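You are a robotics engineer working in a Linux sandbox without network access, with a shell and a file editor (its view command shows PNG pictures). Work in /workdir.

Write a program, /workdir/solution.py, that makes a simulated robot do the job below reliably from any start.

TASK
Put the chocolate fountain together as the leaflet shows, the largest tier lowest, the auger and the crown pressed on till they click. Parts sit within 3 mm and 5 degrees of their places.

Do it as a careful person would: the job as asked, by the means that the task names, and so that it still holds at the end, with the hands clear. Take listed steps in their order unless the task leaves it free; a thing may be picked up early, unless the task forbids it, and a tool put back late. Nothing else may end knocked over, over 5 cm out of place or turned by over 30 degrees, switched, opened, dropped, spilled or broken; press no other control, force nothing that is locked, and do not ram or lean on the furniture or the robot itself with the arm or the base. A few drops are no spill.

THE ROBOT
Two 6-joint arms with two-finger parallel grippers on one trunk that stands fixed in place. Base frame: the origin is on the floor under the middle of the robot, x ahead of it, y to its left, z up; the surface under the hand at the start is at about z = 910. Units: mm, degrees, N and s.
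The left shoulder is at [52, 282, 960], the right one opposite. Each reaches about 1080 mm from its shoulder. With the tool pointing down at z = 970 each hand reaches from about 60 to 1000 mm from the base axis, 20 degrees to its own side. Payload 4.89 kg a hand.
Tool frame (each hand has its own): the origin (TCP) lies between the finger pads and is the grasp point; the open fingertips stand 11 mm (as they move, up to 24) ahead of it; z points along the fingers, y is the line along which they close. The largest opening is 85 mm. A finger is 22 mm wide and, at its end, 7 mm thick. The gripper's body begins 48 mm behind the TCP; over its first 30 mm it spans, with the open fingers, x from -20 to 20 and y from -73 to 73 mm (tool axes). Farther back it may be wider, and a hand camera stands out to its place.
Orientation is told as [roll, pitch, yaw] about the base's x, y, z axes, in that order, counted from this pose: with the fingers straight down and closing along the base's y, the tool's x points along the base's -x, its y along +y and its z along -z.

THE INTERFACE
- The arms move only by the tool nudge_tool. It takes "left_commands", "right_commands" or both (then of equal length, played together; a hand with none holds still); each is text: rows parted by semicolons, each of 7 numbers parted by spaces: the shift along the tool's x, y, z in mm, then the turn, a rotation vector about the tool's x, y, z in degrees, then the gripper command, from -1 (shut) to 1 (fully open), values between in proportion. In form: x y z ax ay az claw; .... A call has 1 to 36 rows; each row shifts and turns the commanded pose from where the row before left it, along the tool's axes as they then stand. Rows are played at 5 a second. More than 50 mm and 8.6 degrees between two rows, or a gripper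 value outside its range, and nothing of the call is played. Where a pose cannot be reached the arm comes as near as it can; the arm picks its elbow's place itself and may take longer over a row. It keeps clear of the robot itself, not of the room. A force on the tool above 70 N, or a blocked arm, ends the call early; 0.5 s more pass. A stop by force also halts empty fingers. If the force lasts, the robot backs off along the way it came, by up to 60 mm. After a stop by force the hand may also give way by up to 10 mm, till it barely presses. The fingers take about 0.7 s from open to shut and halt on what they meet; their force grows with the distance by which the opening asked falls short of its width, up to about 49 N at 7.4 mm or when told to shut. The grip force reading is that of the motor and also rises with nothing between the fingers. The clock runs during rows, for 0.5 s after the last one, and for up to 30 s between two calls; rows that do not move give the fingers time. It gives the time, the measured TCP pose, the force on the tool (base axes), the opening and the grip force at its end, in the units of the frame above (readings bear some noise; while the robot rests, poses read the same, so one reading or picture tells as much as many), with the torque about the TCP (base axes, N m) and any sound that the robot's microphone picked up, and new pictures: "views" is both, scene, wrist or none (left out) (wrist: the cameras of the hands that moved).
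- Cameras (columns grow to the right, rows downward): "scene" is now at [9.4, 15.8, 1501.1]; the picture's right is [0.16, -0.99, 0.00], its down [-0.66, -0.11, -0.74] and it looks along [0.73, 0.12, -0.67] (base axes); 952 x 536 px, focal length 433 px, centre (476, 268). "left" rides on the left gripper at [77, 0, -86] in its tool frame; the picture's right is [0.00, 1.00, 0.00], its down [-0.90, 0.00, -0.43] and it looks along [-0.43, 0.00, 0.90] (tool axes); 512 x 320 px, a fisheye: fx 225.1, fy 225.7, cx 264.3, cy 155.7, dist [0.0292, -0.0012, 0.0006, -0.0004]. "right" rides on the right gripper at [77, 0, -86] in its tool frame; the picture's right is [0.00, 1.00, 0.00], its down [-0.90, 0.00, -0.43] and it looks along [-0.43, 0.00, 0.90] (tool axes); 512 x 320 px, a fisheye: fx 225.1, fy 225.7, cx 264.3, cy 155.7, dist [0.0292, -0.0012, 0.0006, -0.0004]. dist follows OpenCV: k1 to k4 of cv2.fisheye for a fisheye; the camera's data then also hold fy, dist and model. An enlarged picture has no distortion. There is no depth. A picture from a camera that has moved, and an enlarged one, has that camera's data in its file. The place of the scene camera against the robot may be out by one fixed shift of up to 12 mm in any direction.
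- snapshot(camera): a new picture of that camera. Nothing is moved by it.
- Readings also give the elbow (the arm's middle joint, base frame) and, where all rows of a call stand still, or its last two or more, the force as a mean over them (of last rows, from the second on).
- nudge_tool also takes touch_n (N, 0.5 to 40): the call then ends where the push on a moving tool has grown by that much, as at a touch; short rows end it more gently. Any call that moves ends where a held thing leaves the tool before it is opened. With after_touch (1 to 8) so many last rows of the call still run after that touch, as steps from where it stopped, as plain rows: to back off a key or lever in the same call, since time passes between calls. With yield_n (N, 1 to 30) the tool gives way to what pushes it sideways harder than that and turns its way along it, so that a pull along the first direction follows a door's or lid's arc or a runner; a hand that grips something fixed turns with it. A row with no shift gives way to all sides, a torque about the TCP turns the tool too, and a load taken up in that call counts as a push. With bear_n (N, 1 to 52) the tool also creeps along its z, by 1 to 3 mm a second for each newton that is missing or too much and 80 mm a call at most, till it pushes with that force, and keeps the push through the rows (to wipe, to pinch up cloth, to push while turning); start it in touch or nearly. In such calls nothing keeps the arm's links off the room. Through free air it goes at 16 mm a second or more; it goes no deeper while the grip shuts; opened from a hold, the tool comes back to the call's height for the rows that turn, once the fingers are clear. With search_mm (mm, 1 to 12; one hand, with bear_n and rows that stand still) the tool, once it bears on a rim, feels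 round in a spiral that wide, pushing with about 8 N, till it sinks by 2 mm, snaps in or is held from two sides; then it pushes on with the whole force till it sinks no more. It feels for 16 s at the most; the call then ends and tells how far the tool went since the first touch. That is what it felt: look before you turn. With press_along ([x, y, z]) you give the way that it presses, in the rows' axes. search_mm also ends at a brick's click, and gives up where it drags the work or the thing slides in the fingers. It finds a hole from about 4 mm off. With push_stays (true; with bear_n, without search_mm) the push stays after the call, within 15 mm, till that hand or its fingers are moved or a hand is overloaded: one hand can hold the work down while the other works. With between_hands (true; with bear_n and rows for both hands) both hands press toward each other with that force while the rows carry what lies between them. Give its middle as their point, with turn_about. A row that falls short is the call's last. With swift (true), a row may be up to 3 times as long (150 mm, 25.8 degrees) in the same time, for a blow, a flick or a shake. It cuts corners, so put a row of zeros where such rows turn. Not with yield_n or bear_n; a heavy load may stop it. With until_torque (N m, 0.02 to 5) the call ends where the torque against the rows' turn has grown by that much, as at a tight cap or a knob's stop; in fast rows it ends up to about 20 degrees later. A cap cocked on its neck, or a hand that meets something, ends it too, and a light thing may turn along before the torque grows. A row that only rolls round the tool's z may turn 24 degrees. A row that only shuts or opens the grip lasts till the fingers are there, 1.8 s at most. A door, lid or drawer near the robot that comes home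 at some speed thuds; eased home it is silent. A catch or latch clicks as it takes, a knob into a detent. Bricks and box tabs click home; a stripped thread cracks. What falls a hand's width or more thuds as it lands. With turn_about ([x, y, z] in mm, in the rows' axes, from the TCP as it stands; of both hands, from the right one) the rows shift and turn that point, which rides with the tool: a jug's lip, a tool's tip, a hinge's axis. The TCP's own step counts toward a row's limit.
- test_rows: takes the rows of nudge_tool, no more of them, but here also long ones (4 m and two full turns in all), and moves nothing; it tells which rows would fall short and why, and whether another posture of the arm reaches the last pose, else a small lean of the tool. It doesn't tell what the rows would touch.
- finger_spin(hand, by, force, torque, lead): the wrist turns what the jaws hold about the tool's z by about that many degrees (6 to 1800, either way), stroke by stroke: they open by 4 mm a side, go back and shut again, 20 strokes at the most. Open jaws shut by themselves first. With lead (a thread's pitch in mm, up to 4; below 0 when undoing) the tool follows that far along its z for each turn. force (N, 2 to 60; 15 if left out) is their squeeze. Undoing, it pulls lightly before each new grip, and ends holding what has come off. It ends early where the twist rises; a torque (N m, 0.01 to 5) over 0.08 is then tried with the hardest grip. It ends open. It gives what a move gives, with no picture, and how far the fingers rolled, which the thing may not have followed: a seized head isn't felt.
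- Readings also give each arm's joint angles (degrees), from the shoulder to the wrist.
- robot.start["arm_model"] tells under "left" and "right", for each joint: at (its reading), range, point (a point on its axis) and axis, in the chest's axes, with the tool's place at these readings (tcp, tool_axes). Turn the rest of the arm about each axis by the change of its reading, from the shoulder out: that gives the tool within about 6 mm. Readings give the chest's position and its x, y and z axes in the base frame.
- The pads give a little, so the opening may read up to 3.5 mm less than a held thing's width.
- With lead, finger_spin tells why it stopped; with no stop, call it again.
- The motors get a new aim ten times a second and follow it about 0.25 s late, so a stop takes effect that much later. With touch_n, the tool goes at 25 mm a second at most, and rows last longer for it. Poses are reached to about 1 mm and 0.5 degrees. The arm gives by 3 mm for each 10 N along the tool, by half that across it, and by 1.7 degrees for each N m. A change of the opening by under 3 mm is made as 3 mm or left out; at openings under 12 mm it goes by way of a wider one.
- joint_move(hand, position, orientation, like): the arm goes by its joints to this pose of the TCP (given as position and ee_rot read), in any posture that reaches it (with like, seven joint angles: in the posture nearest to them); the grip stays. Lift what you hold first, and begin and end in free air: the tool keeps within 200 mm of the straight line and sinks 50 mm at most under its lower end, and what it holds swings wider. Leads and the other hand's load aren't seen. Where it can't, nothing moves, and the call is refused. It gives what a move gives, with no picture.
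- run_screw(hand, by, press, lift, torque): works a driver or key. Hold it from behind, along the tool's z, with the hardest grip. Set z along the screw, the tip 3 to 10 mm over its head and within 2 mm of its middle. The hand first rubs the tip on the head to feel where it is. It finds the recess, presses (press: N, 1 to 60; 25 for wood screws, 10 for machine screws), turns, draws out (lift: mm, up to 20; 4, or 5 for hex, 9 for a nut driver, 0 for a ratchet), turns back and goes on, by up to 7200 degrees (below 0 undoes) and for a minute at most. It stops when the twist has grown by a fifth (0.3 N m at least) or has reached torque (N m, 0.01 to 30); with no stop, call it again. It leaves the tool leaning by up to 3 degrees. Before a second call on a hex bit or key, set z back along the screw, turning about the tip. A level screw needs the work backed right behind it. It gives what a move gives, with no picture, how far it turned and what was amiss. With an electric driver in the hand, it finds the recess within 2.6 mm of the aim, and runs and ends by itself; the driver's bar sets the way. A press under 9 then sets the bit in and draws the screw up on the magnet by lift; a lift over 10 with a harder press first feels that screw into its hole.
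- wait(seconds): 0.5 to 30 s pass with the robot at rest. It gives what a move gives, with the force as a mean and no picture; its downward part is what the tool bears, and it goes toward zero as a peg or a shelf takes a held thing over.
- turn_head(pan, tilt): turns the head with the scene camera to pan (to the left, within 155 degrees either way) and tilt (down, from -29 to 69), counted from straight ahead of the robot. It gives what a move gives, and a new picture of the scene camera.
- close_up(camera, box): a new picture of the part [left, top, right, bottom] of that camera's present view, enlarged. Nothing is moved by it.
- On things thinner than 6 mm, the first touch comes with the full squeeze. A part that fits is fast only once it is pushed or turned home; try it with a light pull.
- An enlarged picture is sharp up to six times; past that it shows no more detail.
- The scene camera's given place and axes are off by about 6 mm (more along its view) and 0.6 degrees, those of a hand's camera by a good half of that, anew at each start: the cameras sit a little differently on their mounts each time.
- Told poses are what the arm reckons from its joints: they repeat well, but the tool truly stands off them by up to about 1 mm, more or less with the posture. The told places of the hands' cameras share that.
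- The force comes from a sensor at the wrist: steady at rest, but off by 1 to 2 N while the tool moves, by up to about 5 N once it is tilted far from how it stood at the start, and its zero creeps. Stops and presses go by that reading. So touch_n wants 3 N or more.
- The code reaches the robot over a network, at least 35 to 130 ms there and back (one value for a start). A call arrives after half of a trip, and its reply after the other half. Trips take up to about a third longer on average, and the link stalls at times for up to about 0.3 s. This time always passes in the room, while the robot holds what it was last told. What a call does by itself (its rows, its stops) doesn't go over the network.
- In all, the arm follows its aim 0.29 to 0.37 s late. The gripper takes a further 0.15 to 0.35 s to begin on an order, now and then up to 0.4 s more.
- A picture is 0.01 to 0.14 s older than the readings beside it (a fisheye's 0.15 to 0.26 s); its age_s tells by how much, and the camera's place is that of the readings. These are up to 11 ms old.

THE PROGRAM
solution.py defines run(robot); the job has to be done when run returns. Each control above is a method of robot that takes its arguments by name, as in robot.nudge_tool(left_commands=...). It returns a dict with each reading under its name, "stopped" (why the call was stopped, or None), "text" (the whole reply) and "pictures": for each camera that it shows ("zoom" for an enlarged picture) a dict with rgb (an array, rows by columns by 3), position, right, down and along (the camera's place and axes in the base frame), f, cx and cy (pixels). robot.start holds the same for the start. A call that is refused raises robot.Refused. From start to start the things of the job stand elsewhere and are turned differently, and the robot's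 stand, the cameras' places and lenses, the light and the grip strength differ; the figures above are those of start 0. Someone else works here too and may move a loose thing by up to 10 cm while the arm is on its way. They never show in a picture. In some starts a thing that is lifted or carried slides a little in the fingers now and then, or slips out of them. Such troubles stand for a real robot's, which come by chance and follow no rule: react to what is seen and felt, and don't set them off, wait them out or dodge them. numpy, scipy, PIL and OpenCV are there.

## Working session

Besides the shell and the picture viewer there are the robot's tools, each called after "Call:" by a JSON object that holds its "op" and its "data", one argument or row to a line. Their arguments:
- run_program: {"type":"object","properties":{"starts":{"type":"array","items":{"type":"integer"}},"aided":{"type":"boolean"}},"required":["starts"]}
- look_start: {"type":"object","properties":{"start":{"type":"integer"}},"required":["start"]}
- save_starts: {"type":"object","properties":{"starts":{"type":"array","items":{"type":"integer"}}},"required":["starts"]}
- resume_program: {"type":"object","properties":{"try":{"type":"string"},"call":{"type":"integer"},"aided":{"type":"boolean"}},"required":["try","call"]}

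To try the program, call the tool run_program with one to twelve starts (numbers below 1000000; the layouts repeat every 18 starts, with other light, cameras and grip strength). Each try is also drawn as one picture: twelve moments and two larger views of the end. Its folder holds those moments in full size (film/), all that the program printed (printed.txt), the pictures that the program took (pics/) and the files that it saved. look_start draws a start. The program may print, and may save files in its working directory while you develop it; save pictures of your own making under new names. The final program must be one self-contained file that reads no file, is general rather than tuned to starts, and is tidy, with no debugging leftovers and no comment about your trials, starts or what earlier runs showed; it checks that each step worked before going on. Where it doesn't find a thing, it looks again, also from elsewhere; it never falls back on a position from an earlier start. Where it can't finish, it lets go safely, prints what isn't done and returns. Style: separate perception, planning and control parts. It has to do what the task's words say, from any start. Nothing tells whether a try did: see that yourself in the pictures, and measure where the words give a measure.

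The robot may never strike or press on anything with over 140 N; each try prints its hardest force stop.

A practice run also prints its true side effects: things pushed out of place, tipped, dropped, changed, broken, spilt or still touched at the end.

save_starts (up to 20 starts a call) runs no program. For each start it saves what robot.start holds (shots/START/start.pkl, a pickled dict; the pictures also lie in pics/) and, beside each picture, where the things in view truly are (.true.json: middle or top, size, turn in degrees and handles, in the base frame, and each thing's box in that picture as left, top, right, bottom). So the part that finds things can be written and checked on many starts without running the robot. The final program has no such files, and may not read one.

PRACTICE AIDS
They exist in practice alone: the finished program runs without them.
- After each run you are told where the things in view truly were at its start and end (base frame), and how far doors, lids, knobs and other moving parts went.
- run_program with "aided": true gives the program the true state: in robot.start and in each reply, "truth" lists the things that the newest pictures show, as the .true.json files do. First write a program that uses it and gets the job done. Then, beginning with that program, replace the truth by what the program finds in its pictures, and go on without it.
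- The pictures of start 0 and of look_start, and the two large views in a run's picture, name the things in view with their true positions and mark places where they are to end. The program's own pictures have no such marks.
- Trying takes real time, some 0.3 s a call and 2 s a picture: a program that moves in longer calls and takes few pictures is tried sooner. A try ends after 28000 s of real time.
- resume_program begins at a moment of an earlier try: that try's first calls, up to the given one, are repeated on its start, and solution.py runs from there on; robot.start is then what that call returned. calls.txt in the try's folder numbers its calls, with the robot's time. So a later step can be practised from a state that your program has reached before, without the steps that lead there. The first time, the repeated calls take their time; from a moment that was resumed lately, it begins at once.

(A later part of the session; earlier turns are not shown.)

Call:
{"op": "run_program", "data": {
  "starts": [321,339,357,315,316,318,320,322,324,335,331,325]
}}

```text
start 321: the program ran to its end; ended at 720 s after 323 calls; force stops 0; side effects: none; picture: runs/028_start321/film.png
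truly, at the start (base frame, mm): fountain motor base middle [501.0, -349.0, 960.0], turned 11.0 degrees; fountain bowl middle [521.0, -148.0, 941.0], turned -89.0 degrees; fountain tower middle [588.0, 54.0, 1009.0], turned 108.0 degrees; large tier middle [479.0, 24.0, 934.0], turned -89.0 degrees; medium tier middle [469.0, 164.0, 934.0], turned -89.0 degrees; small tier middle [469.0, 328.0, 934.0], turned 139.0 degrees; auger guide middle [642.0, 221.0, 924.0], turned -88.0 degrees; auger middle [588.0, 108.0, 1006.0], turned -89.0 degrees; fountain crown middle [597.0, 325.0, 938.0], turned 135.0 degrees; fountain parts board middle [519.0, 47.0, 922.0], turned -89.0 degrees
truly, at the end (base frame, mm): fountain motor base middle [501.0, -349.0, 960.0], turned 11.0 degrees; fountain bowl middle [501.0, -345.0, 1002.0], turned -98.0 degrees; fountain tower middle [501.0, -345.0, 1074.0], turned 77.0 degrees; large tier middle [501.0, -345.0, 1055.0], turned -74.0 degrees; medium tier middle [502.0, -346.0, 1091.0], turned -59.0 degrees; small tier middle [502.0, -346.0, 1125.0], turned 79.0 degrees; auger guide middle [501.0, -345.0, 1166.0], turned -105.0 degrees; auger middle [501.0, -345.0, 1085.0], turned -168.0 degrees; fountain crown middle [501.0, -345.0, 1171.0], turned 91.0 degrees; leaflet middle [542.0, -692.0, 1043.0], turned -88.0 degrees
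truly, parts that move: baking top drawer slides from 0 (shut) to 355 (open) mm: 0 at the start, 0 to 0 on the way, 0 at the end; mill crank turns from 0 (shut) to 360 (open) degrees: 0 at the start, 0 to 0 on the way, 0 at the end; kitchen scale tare button slides from 0 (shut) to 2 (open) mm: -0 at the start, -0 to -0 on the way, -0 at the end; press arm turns from -62 (shut) to 0 (open) degrees: -61.8 at the start, -61.8 to -61.8 on the way, -61.8 at the end; mixing left drawer slides from 0 (shut) to 355 (open) mm: 0 at the start, 0 to 0 on the way, 0 at the end; baking second drawer slides from 0 (shut) to 355 (open) mm: 0 at the start, 0 to 0 on the way, 0 at the end; grounds drawer slides from 0 (shut) to 80 (open) mm: 0 at the start, 0 to 0 on the way, 0 at the end
The fountain is put together.

start 339: the program ran to its end; ended at 688 s after 285 calls; force stops 0; side effects: none; picture: runs/028_start339/film.png
truly, at the start (base frame, mm): fountain motor base middle [502.0, -349.0, 960.0], turned 11.0 degrees; fountain bowl middle [521.0, -148.0, 941.0], turned -89.0 degrees; fountain tower middle [588.0, 54.0, 1009.0], turned 108.0 degrees; large tier middle [479.0, 24.0, 934.0], turned -89.0 degrees; medium tier middle [469.0, 164.0, 934.0], turned -89.0 degrees; small tier middle [469.0, 328.0, 934.0], turned 139.0 degrees; auger guide middle [642.0, 221.0, 924.0], turned -88.0 degrees; auger middle [588.0, 108.0, 1006.0], turned -89.0 degrees; fountain crown middle [597.0, 325.0, 938.0], turned 135.0 degrees; fountain parts board middle [519.0, 47.0, 922.0], turned -89.0 degrees; cream jug middle [760.0, 142.0, 960.0], turned 150.0 degrees; bean cup middle [727.0, 340.0, 948.0], turned -180.0 degrees
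truly, at the end (base frame, mm): fountain motor base middle [502.0, -349.0, 960.0], turned 11.0 degrees; fountain bowl middle [501.0, -344.0, 1002.0], turned -98.0 degrees; fountain tower middle [501.0, -344.0, 1074.0], turned 76.0 degrees; large tier middle [502.0, -344.0, 1055.0], turned -81.0 degrees; medium tier middle [502.0, -344.0, 1091.0], turned -59.0 degrees; small tier middle [502.0, -344.0, 1125.0], turned 75.0 degrees; auger guide middle [501.0, -344.0, 1166.0], turned -105.0 degrees; auger middle [501.0, -345.0, 1085.0], turned -167.0 degrees; fountain crown middle [501.0, -344.0, 1171.0], turned 90.0 degrees; leaflet middle [542.0, -692.0, 1043.0], turned -87.0 degrees
truly, parts that move: baking top drawer slides from 0 (shut) to 355 (open) mm: 0 at the start, 0 to 0 on the way, 0 at the end; kitchen scale tare button slides from 0 (shut) to 2 (open) mm: -0 at the start, -0 to -0 on the way, -0 at the end; mixing left drawer slides from 0 (shut) to 355 (open) mm: 0 at the start, 0 to 0 on the way, 0 at the end; baking second drawer slides from 0 (shut) to 355 (open) mm: 0 at the start, 0 to 0 on the way, 0 at the end; grounds drawer slides from 0 (shut) to 80 (open) mm: 0 at the start, 0 to 0 on the way, 0 at the end
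The fountain is put together.

start 357: the program ran to its end; ended at 683 s after 300 calls; force stops 0; side effects: none; picture: runs/028_start357/film.png
truly, at the start (base frame, mm): fountain motor base middle [501.0, -349.0, 960.0], turned 11.0 degrees; fountain bowl middle [521.0, -148.0, 941.0], turned -89.0 degrees; fountain tower middle [588.0, 54.0, 1009.0], turned 108.0 degrees; large tier middle [479.0, 24.0, 934.0], turned -89.0 degrees; medium tier middle [469.0, 164.0, 934.0], turned -89.0 degrees; small tier middle [469.0, 328.0, 934.0], turned 139.0 degrees; auger guide middle [642.0, 221.0, 924.0], turned -88.0 degrees; auger middle [588.0, 108.0, 1006.0], turned -89.0 degrees; fountain crown middle [597.0, 325.0, 938.0], turned 135.0 degrees; fountain parts board middle [519.0, 47.0, 922.0], turned -89.0 degrees; kitchen scale tare button middle [714.0, -135.0, 929.0], slid to -0.0 (shut 0.0, open 2.0); orange half middle [720.0, -354.0, 940.0], turned 90.0 degrees; cream jug middle [760.0, 142.0, 960.0], turned 150.0 degrees
truly, at the end (base frame, mm): fountain motor base middle [501.0, -349.0, 960.0], turned 11.0 degrees; fountain bowl middle [501.0, -345.0, 1002.0], turned -105.0 degrees; fountain tower middle [500.0, -345.0, 1074.0], turned 77.0 degrees; large tier middle [500.0, -344.0, 1055.0], turned -74.0 degrees; medium tier middle [500.0, -344.0, 1091.0], turned -59.0 degrees; small tier middle [500.0, -345.0, 1125.0], turned 85.0 degrees; auger guide middle [500.0, -345.0, 1166.0], turned -105.0 degrees; auger middle [500.0, -345.0, 1085.0], turned -167.0 degrees; fountain crown middle [500.0, -345.0, 1171.0], turned 91.0 degrees; leaflet middle [542.0, -692.0, 1043.0], turned -88.0 degrees
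truly, parts that move: kitchen scale tare button slides from 0 (shut) to 2 (open) mm: -0 at the start, -0 to -0 on the way, -0 at the end; baking top drawer slides from 0 (shut) to 355 (open) mm: 0 at the start, 0 to 0 on the way, 0 at the end; mill crank turns from 0 (shut) to 360 (open) degrees: 0 at the start, 0 to 0 on the way, 0 at the end; press arm turns from -62 (shut) to 0 (open) degrees: -61.8 at the start, -61.8 to -61.8 on the way, -61.8 at the end; mixing left drawer slides from 0 (shut) to 355 (open) mm: 0 at the start, 0 to 0 on the way, 0 at the end; baking second drawer slides from 0 (shut) to 355 (open) mm: 0 at the start, 0 to 0 on the way, 0 at the end; grounds drawer slides from 0 (shut) to 80 (open) mm: 0 at the start, 0 to 0 on the way, 0 at the end
The fountain is put together.

start 315: the program ran to its end; ended at 621 s after 284 calls; force stops 0; side effects: none; picture: runs/028_start315/film.png
truly, at the start (base frame, mm): fountain motor base middle [543.0, -327.0, 960.0], turned -90.0 degrees; fountain bowl middle [524.0, -115.0, 941.0], turned -174.0 degrees; fountain tower middle [593.0, 223.0, 1009.0], turned 134.0 degrees; large tier middle [500.0, 65.0, 934.0], turned -91.0 degrees; medium tier middle [495.0, 205.0, 934.0], turned -91.0 degrees; small tier middle [512.0, 339.0, 934.0], turned -37.0 degrees; auger guide middle [605.0, 373.0, 928.0], turned -93.0 degrees; auger middle [612.0, 145.0, 1006.0], turned -91.0 degrees; fountain crown middle [605.0, 315.0, 938.0], turned -91.0 degrees; fountain parts board middle [541.0, 86.0, 922.0], turned -91.0 degrees; bean cup middle [727.0, 390.0, 948.0], turned -180.0 degrees; cream jug middle [760.0, 192.0, 960.0], turned 150.0 degrees
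truly, at the end (base frame, mm): fountain motor base middle [543.0, -327.0, 960.0], turned -90.0 degrees; fountain bowl middle [548.0, -327.0, 1002.0], turned 170.0 degrees; fountain tower middle [547.0, -327.0, 1074.0], turned 89.0 degrees; large tier middle [548.0, -327.0, 1055.0], turned -154.0 degrees; medium tier middle [547.0, -327.0, 1091.0], turned -159.0 degrees; small tier middle [547.0, -327.0, 1125.0], turned -82.0 degrees; auger guide middle [547.0, -326.0, 1166.0], turned -167.0 degrees; auger middle [547.0, -327.0, 1085.0], turned -136.0 degrees; fountain crown middle [547.0, -327.0, 1171.0], turned -114.0 degrees; leaflet middle [529.0, -655.0, 1043.0], turned -94.0 degrees
truly, parts that move: baking top drawer slides from 0 (shut) to 355 (open) mm: 0 at the start, 0 to 0 on the way, 0 at the end; mill crank turns from 0 (shut) to 360 (open) degrees: 0 at the start, 0 to 0 on the way, 0 at the end; kitchen scale tare button slides from 0 (shut) to 2 (open) mm: -0 at the start, -0 to -0 on the way, -0 at the end; press arm turns from -62 (shut) to 0 (open) degrees: -61.8 at the start, -61.8 to -61.8 on the way, -61.8 at the end; mixing left drawer slides from 0 (shut) to 355 (open) mm: 0 at the start, 0 to 0 on the way, 0 at the end; baking second drawer slides from 0 (shut) to 355 (open) mm: 0 at the start, 0 to 0 on the way, 0 at the end; grounds drawer slides from 0 (shut) to 80 (open) mm: 0 at the start, 0 to 0 on the way, 0 at the end
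crown, attempt 1: the crown is not where it was
The fountain is put together.

start 316: the program ran to its end; ended at 637 s after 287 calls; force stops 0; side effects: none; picture: runs/028_start316/film.png
truly, at the start (base frame, mm): fountain motor base middle [581.0, -367.0, 960.0], turned 170.0 degrees; fountain bowl middle [547.0, -152.0, 941.0], turned -180.0 degrees; fountain tower middle [626.0, 57.0, 1009.0], turned -158.0 degrees; large tier middle [510.0, 32.0, 934.0], turned -98.0 degrees; medium tier middle [556.0, 186.0, 934.0], turned -72.0 degrees; small tier middle [530.0, 328.0, 934.0], turned -10.0 degrees; auger guide middle [669.0, 162.0, 928.0], turned 89.0 degrees; auger middle [652.0, 109.0, 1006.0], turned -89.0 degrees; fountain crown middle [631.0, 313.0, 938.0], turned -66.0 degrees; fountain parts board middle [582.0, 49.0, 922.0], turned -89.0 degrees
truly, at the end (base frame, mm): fountain motor base middle [581.0, -367.0, 960.0], turned 170.0 degrees; fountain bowl middle [580.0, -371.0, 1002.0], turned 165.0 degrees; fountain tower middle [581.0, -371.0, 1074.0], turned 168.0 degrees; large tier middle [581.0, -371.0, 1055.0], turned -132.0 degrees; medium tier middle [580.0, -371.0, 1091.0], turned -102.0 degrees; small tier middle [581.0, -371.0, 1125.0], turned -57.0 degrees; auger guide middle [581.0, -371.0, 1166.0], turned 42.0 degrees; auger middle [580.0, -371.0, 1085.0], turned -138.0 degrees; fountain crown middle [581.0, -371.0, 1171.0], turned -108.0 degrees; leaflet middle [560.0, -721.0, 1043.0], turned -89.0 degrees
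truly, parts that move: mill crank turns from 0 (shut) to 360 (open) degrees: 0 at the start, 0 to 0 on the way, 0 at the end; kitchen scale tare button slides from 0 (shut) to 2 (open) mm: -0 at the start, -0 to -0 on the way, -0 at the end; mixing left drawer slides from 0 (shut) to 355 (open) mm: 0 at the start, 0 to 0 on the way, 0 at the end; baking top drawer slides from 0 (shut) to 355 (open) mm: 0 at the start, 0 to 0 on the way, 0 at the end; baking second drawer slides from 0 (shut) to 355 (open) mm: 0 at the start, 0 to 0 on the way, 0 at the end; grounds drawer slides from 0 (shut) to 80 (open) mm: 0 at the start, 0 to 0 on the way, 0 at the end
The fountain is put together.

start 318: the program ran to its end; ended at 623 s after 283 calls; force stops 0; side effects: none; picture: runs/028_start318/film.png
truly, at the start (base frame, mm): fountain motor base middle [603.0, -416.0, 960.0], turned 166.0 degrees; fountain bowl middle [624.0, -218.0, 941.0], turned 98.0 degrees; fountain tower middle [659.0, -87.0, 1009.0], turned 72.0 degrees; large tier middle [516.0, -40.0, 934.0], turned 93.0 degrees; medium tier middle [536.0, 103.0, 934.0], turned -90.0 degrees; small tier middle [498.0, 266.0, 932.0], turned 135.0 degrees; auger guide middle [637.0, 112.0, 928.0], turned -68.0 degrees; auger middle [654.0, 45.0, 1006.0], turned -90.0 degrees; fountain crown middle [659.0, 224.0, 938.0], turned 115.0 degrees; fountain parts board middle [584.0, -15.0, 922.0], turned -90.0 degrees; kitchen scale tare button middle [764.0, -185.0, 929.0], slid to -0.0 (shut 0.0, open 2.0); orange half middle [770.0, -404.0, 940.0], turned 90.0 degrees; bean cup middle [777.0, 290.0, 948.0], turned -180.0 degrees; cream jug middle [810.0, 92.0, 960.0], turned 150.0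 degrees
truly, at the end (base frame, mm): fountain motor base middle [603.0, -416.0, 960.0], turned 166.0 degrees; fountain bowl middle [601.0, -419.0, 1002.0], turned 104.0 degrees; fountain tower middle [601.0, -419.0, 1074.0], turned 57.0 degrees; large tier middle [600.0, -419.0, 1055.0], turned 92.0 degrees; medium tier middle [601.0, -419.0, 1091.0], turned -120.0 degrees; small tier middle [601.0, -420.0, 1125.0], turned 62.0 degrees; auger guide middle [601.0, -419.0, 1166.0], turned -99.0 degrees; auger middle [601.0, -420.0, 1085.0], turned -114.0 degrees; fountain crown middle [601.0, -419.0, 1171.0], turned 79.0 degrees
truly, parts that move: kitchen scale tare button slides from 0 (shut) to 2 (open) mm: -0 at the start, -0 to -0 on the way, -0 at the end; mixing left drawer slides from 0 (shut) to 355 (open) mm: 0 at the start, 0 to 0 on the way, 0 at the end; baking top drawer slides from 0 (shut) to 355 (open) mm: 0 at the start, 0 to 0 on the way, 0 at the end; baking second drawer slides from 0 (shut) to 355 (open) mm: 0 at the start, 0 to 0 on the way, 0 at the end; grounds drawer slides from 0 (shut) to 80 (open) mm: 0 at the start, 0 to 0 on the way, 0 at the end
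The fountain is put together.

start 320: the program ran to its end; ended at 601 s after 268 calls; force stops 0; side effects: none; picture: runs/028_start320/film.png
truly, at the start (base frame, mm): fountain motor base middle [533.0, -282.0, 960.0], turned 88.0 degrees; fountain bowl middle [567.0, -68.0, 941.0], turned -100.0 degrees; fountain tower middle [593.0, 100.0, 1009.0], turned -90.0 degrees; large tier middle [483.0, 107.0, 934.0], turned -90.0 degrees; medium tier middle [448.0, 251.0, 934.0], turned 111.0 degrees; small tier middle [445.0, 389.0, 934.0], turned 148.0 degrees; auger guide middle [594.0, 244.0, 928.0], turned -108.0 degrees; auger middle [592.0, 190.0, 1006.0], turned -90.0 degrees; fountain crown middle [602.0, 333.0, 938.0], turned -132.0 degrees; fountain parts board middle [523.0, 129.0, 922.0], turned -90.0 degrees; kitchen scale tare button middle [714.0, -85.0, 929.0], slid to -0.0 (shut 0.0, open 2.0); orange half middle [720.0, -304.0, 940.0], turned 90.0 degrees
truly, at the end (base frame, mm): fountain motor base middle [533.0, -282.0, 960.0], turned 88.0 degrees; fountain bowl middle [529.0, -281.0, 1002.0], turned -115.0 degrees; fountain tower middle [529.0, -281.0, 1074.0], turned -119.0 degrees; large tier middle [528.0, -281.0, 1055.0], turned -163.0 degrees; medium tier middle [529.0, -281.0, 1091.0], turned 51.0 degrees; small tier middle [529.0, -281.0, 1125.0], turned 94.0 degrees; auger guide middle [528.0, -282.0, 1166.0], turned -167.0 degrees; auger middle [528.0, -282.0, 1085.0], turned -150.0 degrees; fountain crown middle [529.0, -281.0, 1171.0], turned -176.0 degrees; leaflet middle [539.0, -646.0, 1043.0], turned -89.0 degrees
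truly, parts that move: kitchen scale tare button slides from 0 (shut) to 2 (open) mm: -0 at the start, -0 to -0 on the way, -0 at the end; baking top drawer slides from 0 (shut) to 355 (open) mm: 0 at the start, 0 to 0 on the way, 0 at the end; mill crank turns from 0 (shut) to 360 (open) degrees: 0 at the start, 0 to 0 on the way, 0 at the end; mixing left drawer slides from 0 (shut) to 355 (open) mm: 0 at the start, 0 to 0 on the way, 0 at the end; press arm turns from -62 (shut) to 0 (open) degrees: -61.8 at the start, -61.8 to -61.8 on the way, -61.8 at the end; baking second drawer slides from 0 (shut) to 355 (open) mm: 0 at the start, 0 to 0 on the way, 0 at the end; grounds drawer slides from 0 (shut) to 80 (open) mm: 0 at the start, 0 to 0 on the way, 0 at the end
The fountain is put together.

start 322: the program ran to its end; ended at 640 s after 281 calls; force stops 0; side effects: none; picture: runs/028_start322/film.png
truly, at the start (base frame, mm): fountain motor base middle [536.0, -387.0, 960.0], turned 92.0 degrees; fountain bowl middle [540.0, -144.0, 941.0], turned -88.0 degrees; fountain tower middle [596.0, -26.0, 1009.0], turned 5.0 degrees; large tier middle [452.0, 29.0, 934.0], turned 177.0 degrees; medium tier middle [478.0, 167.0, 934.0], turned -88.0 degrees; small tier middle [465.0, 322.0, 934.0], turned 179.0 degrees; auger guide middle [601.0, 159.0, 928.0], turned 122.0 degrees; auger middle [599.0, 114.0, 1006.0], turned -88.0 degrees; fountain crown middle [608.0, 326.0, 938.0], turned -10.0 degrees; fountain parts board middle [531.0, 51.0, 922.0], turned -88.0 degrees; kitchen scale tare button middle [714.0, -135.0, 929.0], slid to -0.0 (shut 0.0, open 2.0)
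truly, at the end (base frame, mm): fountain motor base middle [536.0, -387.0, 960.0], turned 92.0 degrees; fountain bowl middle [532.0, -387.0, 1002.0], turned -102.0 degrees; fountain tower middle [532.0, -387.0, 1074.0], turned -25.0 degrees; large tier middle [532.0, -387.0, 1055.0], turned 174.0 degrees; medium tier middle [532.0, -387.0, 1091.0], turned -162.0 degrees; small tier middle [532.0, -387.0, 1125.0], turned 125.0 degrees; auger guide middle [532.0, -387.0, 1166.0], turned 45.0 degrees; auger middle [532.0, -387.0, 1085.0], turned -118.0 degrees; fountain crown middle [532.0, -387.0, 1171.0], turned -52.0 degrees; leaflet middle [525.0, -726.0, 1043.0], turned -92.0 degrees
truly, parts that move: kitchen scale tare button slides from 0 (shut) to 2 (open) mm: -0 at the start, -0 to -0 on the way, -0 at the end; baking top drawer slides from 0 (shut) to 355 (open) mm: 0 at the start, 0 to 0 on the way, 0 at the end; press arm turns from -62 (shut) to 0 (open) degrees: -61.8 at the start, -61.8 to -61.8 on the way, -61.8 at the end; mixing left drawer slides from 0 (shut) to 355 (open) mm: 0 at the start, 0 to 0 on the way, 0 at the end; baking second drawer slides from 0 (shut) to 355 (open) mm: 0 at the start, 0 to 0 on the way, 0 at the end; grounds drawer slides from 0 (shut) to 80 (open) mm: 0 at the start, 0 to 0 on the way, 0 at the end
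crown, attempt 1: the crown is not where it was
The fountain is put together.

start 324: the program ran to its end; ended at 613 s after 273 calls; force stops 0; side effects: none; picture: runs/028_start324/film.png
truly, at the start (base frame, mm): fountain motor base middle [603.0, -236.0, 960.0], turned -90.0 degrees; fountain bowl middle [546.0, -29.0, 941.0], turned -174.0 degrees; fountain tower middle [654.0, 155.0, 1009.0], turned -90.0 degrees; large tier middle [544.0, 163.0, 934.0], turned -90.0 degrees; medium tier middle [512.0, 347.0, 934.0], turned 61.0 degrees; small tier middle [523.0, 485.0, 932.0], turned 147.0 degrees; auger guide middle [703.0, 58.0, 922.0], turned 54.0 degrees; auger middle [654.0, 245.0, 1006.0], turned -90.0 degrees; fountain crown middle [656.0, 317.0, 938.0], turned -34.0 degrees; fountain parts board middle [584.0, 185.0, 922.0], turned -90.0 degrees
truly, at the end (base frame, mm): fountain motor base middle [603.0, -236.0, 960.0], turned -90.0 degrees; fountain bowl middle [606.0, -237.0, 1002.0], turned 160.0 degrees; fountain tower middle [606.0, -237.0, 1074.0], turned -123.0 degrees; large tier middle [606.0, -237.0, 1055.0], turned -135.0 degrees; medium tier middle [606.0, -237.0, 1091.0], turned 3.0 degrees; small tier middle [606.0, -237.0, 1125.0], turned 90.0 degrees; auger guide middle [606.0, -236.0, 1166.0], turned 69.0 degrees; auger middle [607.0, -236.0, 1085.0], turned -161.0 degrees; fountain crown middle [606.0, -237.0, 1171.0], turned -81.0 degrees; leaflet middle [593.0, -553.0, 1043.0], turned -91.0 degrees
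truly, parts that move: kitchen scale tare button slides from 0 (shut) to 2 (open) mm: -0 at the start, -0 to -0 on the way, -0 at the end; baking top drawer slides from 0 (shut) to 355 (open) mm: 0 at the start, 0 to 0 on the way, 0 at the end; mixing left drawer slides from 0 (shut) to 355 (open) mm: 0 at the start, 0 to 0 on the way, 0 at the end; baking second drawer slides from 0 (shut) to 355 (open) mm: 0 at the start, 0 to 0 on the way, 0 at the end
The fountain is put together.

start 335: the program ran to its end; ended at 679 s after 297 calls; force stops 0; side effects: none; picture: runs/028_start335/film.png
truly, at the start (base frame, mm): fountain motor base middle [573.0, -378.0, 960.0], turned -90.0 degrees; fountain bowl middle [560.0, -194.0, 941.0], turned 87.0 degrees; fountain tower middle [684.0, -67.0, 1009.0], turned -103.0 degrees; large tier middle [544.0, 13.0, 934.0], turned -90.0 degrees; medium tier middle [557.0, 150.0, 934.0], turned 106.0 degrees; small tier middle [495.0, 336.0, 931.0], turned 20.0 degrees; auger guide middle [702.0, 13.0, 923.0], turned 84.0 degrees; auger middle [654.0, 95.0, 1006.0], turned -90.0 degrees; fountain crown middle [632.0, 303.0, 938.0], turned 83.0 degrees; fountain parts board middle [584.0, 35.0, 922.0], turned -90.0 degrees; orange half middle [770.0, -354.0, 940.0], turned 90.0 degrees; kitchen scale tare button middle [764.0, -135.0, 929.0], slid to -0.0 (shut 0.0, open 2.0); orange half middle [782.0, -437.0, 940.0], turned 90.0 degrees; cream jug middle [810.0, 142.0, 960.0], turned 150.0 degrees; serving board middle [780.0, -437.0, 916.0], turned 90.0 degrees
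truly, at the end (base frame, mm): fountain motor base middle [573.0, -378.0, 960.0], turned -90.0 degrees; fountain bowl middle [578.0, -379.0, 1002.0], turned 79.0 degrees; fountain tower middle [578.0, -379.0, 1074.0], turned -118.0 degrees; large tier middle [577.0, -379.0, 1055.0], turned -150.0 degrees; medium tier middle [577.0, -379.0, 1091.0], turned 61.0 degrees; small tier middle [577.0, -379.0, 1125.0], turned -63.0 degrees; auger guide middle [578.0, -379.0, 1166.0], turned -28.0 degrees; auger middle [578.0, -378.0, 1085.0], turned -121.0 degrees; fountain crown middle [578.0, -379.0, 1171.0], turned 40.0 degrees; leaflet middle [580.0, -718.0, 1043.0], turned -91.0 degrees
truly, parts that move: kitchen scale tare button slides from 0 (shut) to 2 (open) mm: -0 at the start, -0 to -0 on the way, -0 at the end; mill crank turns from 0 (shut) to 360 (open) degrees: 0 at the start, 0 to 0 on the way, 0 at the end; mixing left drawer slides from 0 (shut) to 355 (open) mm: 0 at the start, 0 to 0 on the way, 0 at the end; baking top drawer slides from 0 (shut) to 355 (open) mm: 0 at the start, 0 to 0 on the way, 0 at the end; baking second drawer slides from 0 (shut) to 355 (open) mm: 0 at the start, 0 to 0 on the way, 0 at the end; grounds drawer slides from 0 (shut) to 80 (open) mm: 0 at the start, 0 to 0 on the way, 0 at the end
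The fountain is put together.

start 331: the program ran to its end; ended at 706 s after 314 calls; force stops 0; side effects: none; picture: runs/028_start331/film.png
truly, at the start (base frame, mm): fountain motor base middle [610.0, -358.0, 960.0], turned -80.0 degrees; fountain bowl middle [517.0, -152.0, 941.0], turned 19.0 degrees; fountain tower middle [807.0, 73.0, 931.0], turned 62.0 degrees; large tier middle [530.0, 22.0, 934.0], turned -90.0 degrees; medium tier middle [521.0, 162.0, 934.0], turned -90.0 degrees; small tier middle [513.0, 339.0, 933.0], turned 0.0 degrees; auger guide middle [673.0, 198.0, 928.0], turned 51.0 degrees; auger middle [640.0, 105.0, 1006.0], turned -90.0 degrees; fountain crown middle [648.0, 298.0, 938.0], turned 60.0 degrees; fountain parts board middle [570.0, 45.0, 922.0], turned -90.0 degrees; bean cup middle [777.0, 340.0, 948.0], turned -180.0 degrees; cream jug middle [810.0, 142.0, 960.0], turned 150.0 degrees; kitchen scale tare button middle [764.0, -135.0, 929.0], slid to -0.0 (shut 0.0, open 2.0)
truly, at the end (base frame, mm): fountain motor base middle [610.0, -358.0, 960.0], turned -80.0 degrees; fountain bowl middle [614.0, -356.0, 1002.0], turned 10.0 degrees; fountain tower middle [614.0, -357.0, 1074.0], turned 75.0 degrees; large tier middle [614.0, -356.0, 1055.0], turned -122.0 degrees; medium tier middle [614.0, -357.0, 1091.0], turned -134.0 degrees; small tier middle [614.0, -356.0, 1125.0], turned -59.0 degrees; auger guide middle [615.0, -357.0, 1166.0], turned 51.0 degrees; auger middle [615.0, -357.0, 1085.0], turned -125.0 degrees; fountain crown middle [614.0, -357.0, 1171.0], turned 15.0 degrees; leaflet middle [586.0, -675.0, 1043.0], turned -88.0 degrees
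truly, parts that move: kitchen scale tare button slides from 0 (shut) to 2 (open) mm: -0 at the start, -0 to -0 on the way, -0 at the end; mill crank turns from 0 (shut) to 360 (open) degrees: 0 at the start, 0 to 0 on the way, 0 at the end; mixing left drawer slides from 0 (shut) to 355 (open) mm: 0 at the start, 0 to 0 on the way, 0 at the end; baking top drawer slides from 0 (shut) to 355 (open) mm: 0 at the start, 0 to 0 on the way, 0 at the end; baking second drawer slides from 0 (shut) to 355 (open) mm: 0 at the start, 0 to 0 on the way, 0 at the end; grounds drawer slides from 0 (shut) to 80 (open) mm: 0 at the start, 0 to 0 on the way, 0 at the end
The fountain is put together.

start 325: the program ran to its end; ended at 669 s after 296 calls; force stops 0; side effects: none; picture: runs/028_start325/film.png
truly, at the start (base frame, mm): fountain motor base middle [504.0, -374.0, 960.0], turned -93.0 degrees; fountain bowl middle [557.0, -175.0, 941.0], turned -63.0 degrees; fountain tower middle [758.0, -37.0, 949.0], turned -93.0 degrees; large tier middle [493.0, 16.0, 934.0], turned -91.0 degrees; medium tier middle [488.0, 156.0, 934.0], turned -91.0 degrees; small tier middle [484.0, 273.0, 934.0], turned -91.0 degrees; auger guide middle [608.0, 149.0, 928.0], turned 65.0 degrees; auger middle [605.0, 96.0, 1006.0], turned -91.0 degrees; fountain crown middle [582.0, 311.0, 938.0], turned 101.0 degrees; fountain parts board middle [533.0, 37.0, 922.0], turned -91.0 degrees; kitchen scale tare button middle [714.0, -135.0, 929.0], slid to -0.0 (shut 0.0, open 2.0)
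truly, at the end (base frame, mm): fountain motor base middle [504.0, -374.0, 960.0], turned -92.0 degrees; fountain bowl middle [508.0, -374.0, 1002.0], turned -77.0 degrees; fountain tower middle [508.0, -374.0, 1074.0], turned -167.0 degrees; large tier middle [508.0, -374.0, 1055.0], turned -78.0 degrees; medium tier middle [507.0, -374.0, 1091.0], turned -61.0 degrees; small tier middle [508.0, -374.0, 1125.0], turned -140.0 degrees; auger guide middle [508.0, -374.0, 1166.0], turned 10.0 degrees; auger middle [508.0, -374.0, 1085.0], turned -141.0 degrees; fountain crown middle [508.0, -374.0, 1171.0], turned 56.0 degrees; leaflet middle [529.0, -681.0, 1043.0], turned -88.0 degrees
truly, parts that move: kitchen scale tare button slides from 0 (shut) to 2 (open) mm: -0 at the start, -0 to -0 on the way, -0 at the end; baking top drawer slides from 0 (shut) to 355 (open) mm: 0 at the start, 0 to 0 on the way, 0 at the end; press arm turns from -62 (shut) to 0 (open) degrees: -61.8 at the start, -61.8 to -61.8 on the way, -61.8 at the end; mixing left drawer slides from 0 (shut) to 355 (open) mm: 0 at the start, 0 to 0 on the way, 0 at the end; baking second drawer slides from 0 (shut) to 355 (open) mm: 0 at the start, 0 to 0 on the way, 0 at the end; grounds drawer slides from 0 (shut) to 80 (open) mm: 0 at the start, 0 to 0 on the way, 0 at the end
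The fountain is put together.
```

```bash
cd /workdir && cp -r src /tmp/src_v3 && cat dev/build.sh && wc -l src/* && dev/build.sh && wc solution.py
```

```text
#!/bin/bash
# usage: build.sh [dev tail files...]   (no files: the final program)
cd /workdir
if [ $# -eq 0 ]; then cat src/*.py | grep -v '#dev$' > solution.py; else cat src/*.py "$@" > solution.py; fi
python3 -m py_compile solution.py
   104 src/00_head.py
   340 src/10_shapes.py
   138 src/20_camera.py
   205 src/30_fit.py
   211 src/35_find.py
   471 src/40_plan.py
   186 src/50_control.py
   203 src/60_look.py
   263 src/70_job.py
  2121 total
  2096  12023 100794 solution.py
```

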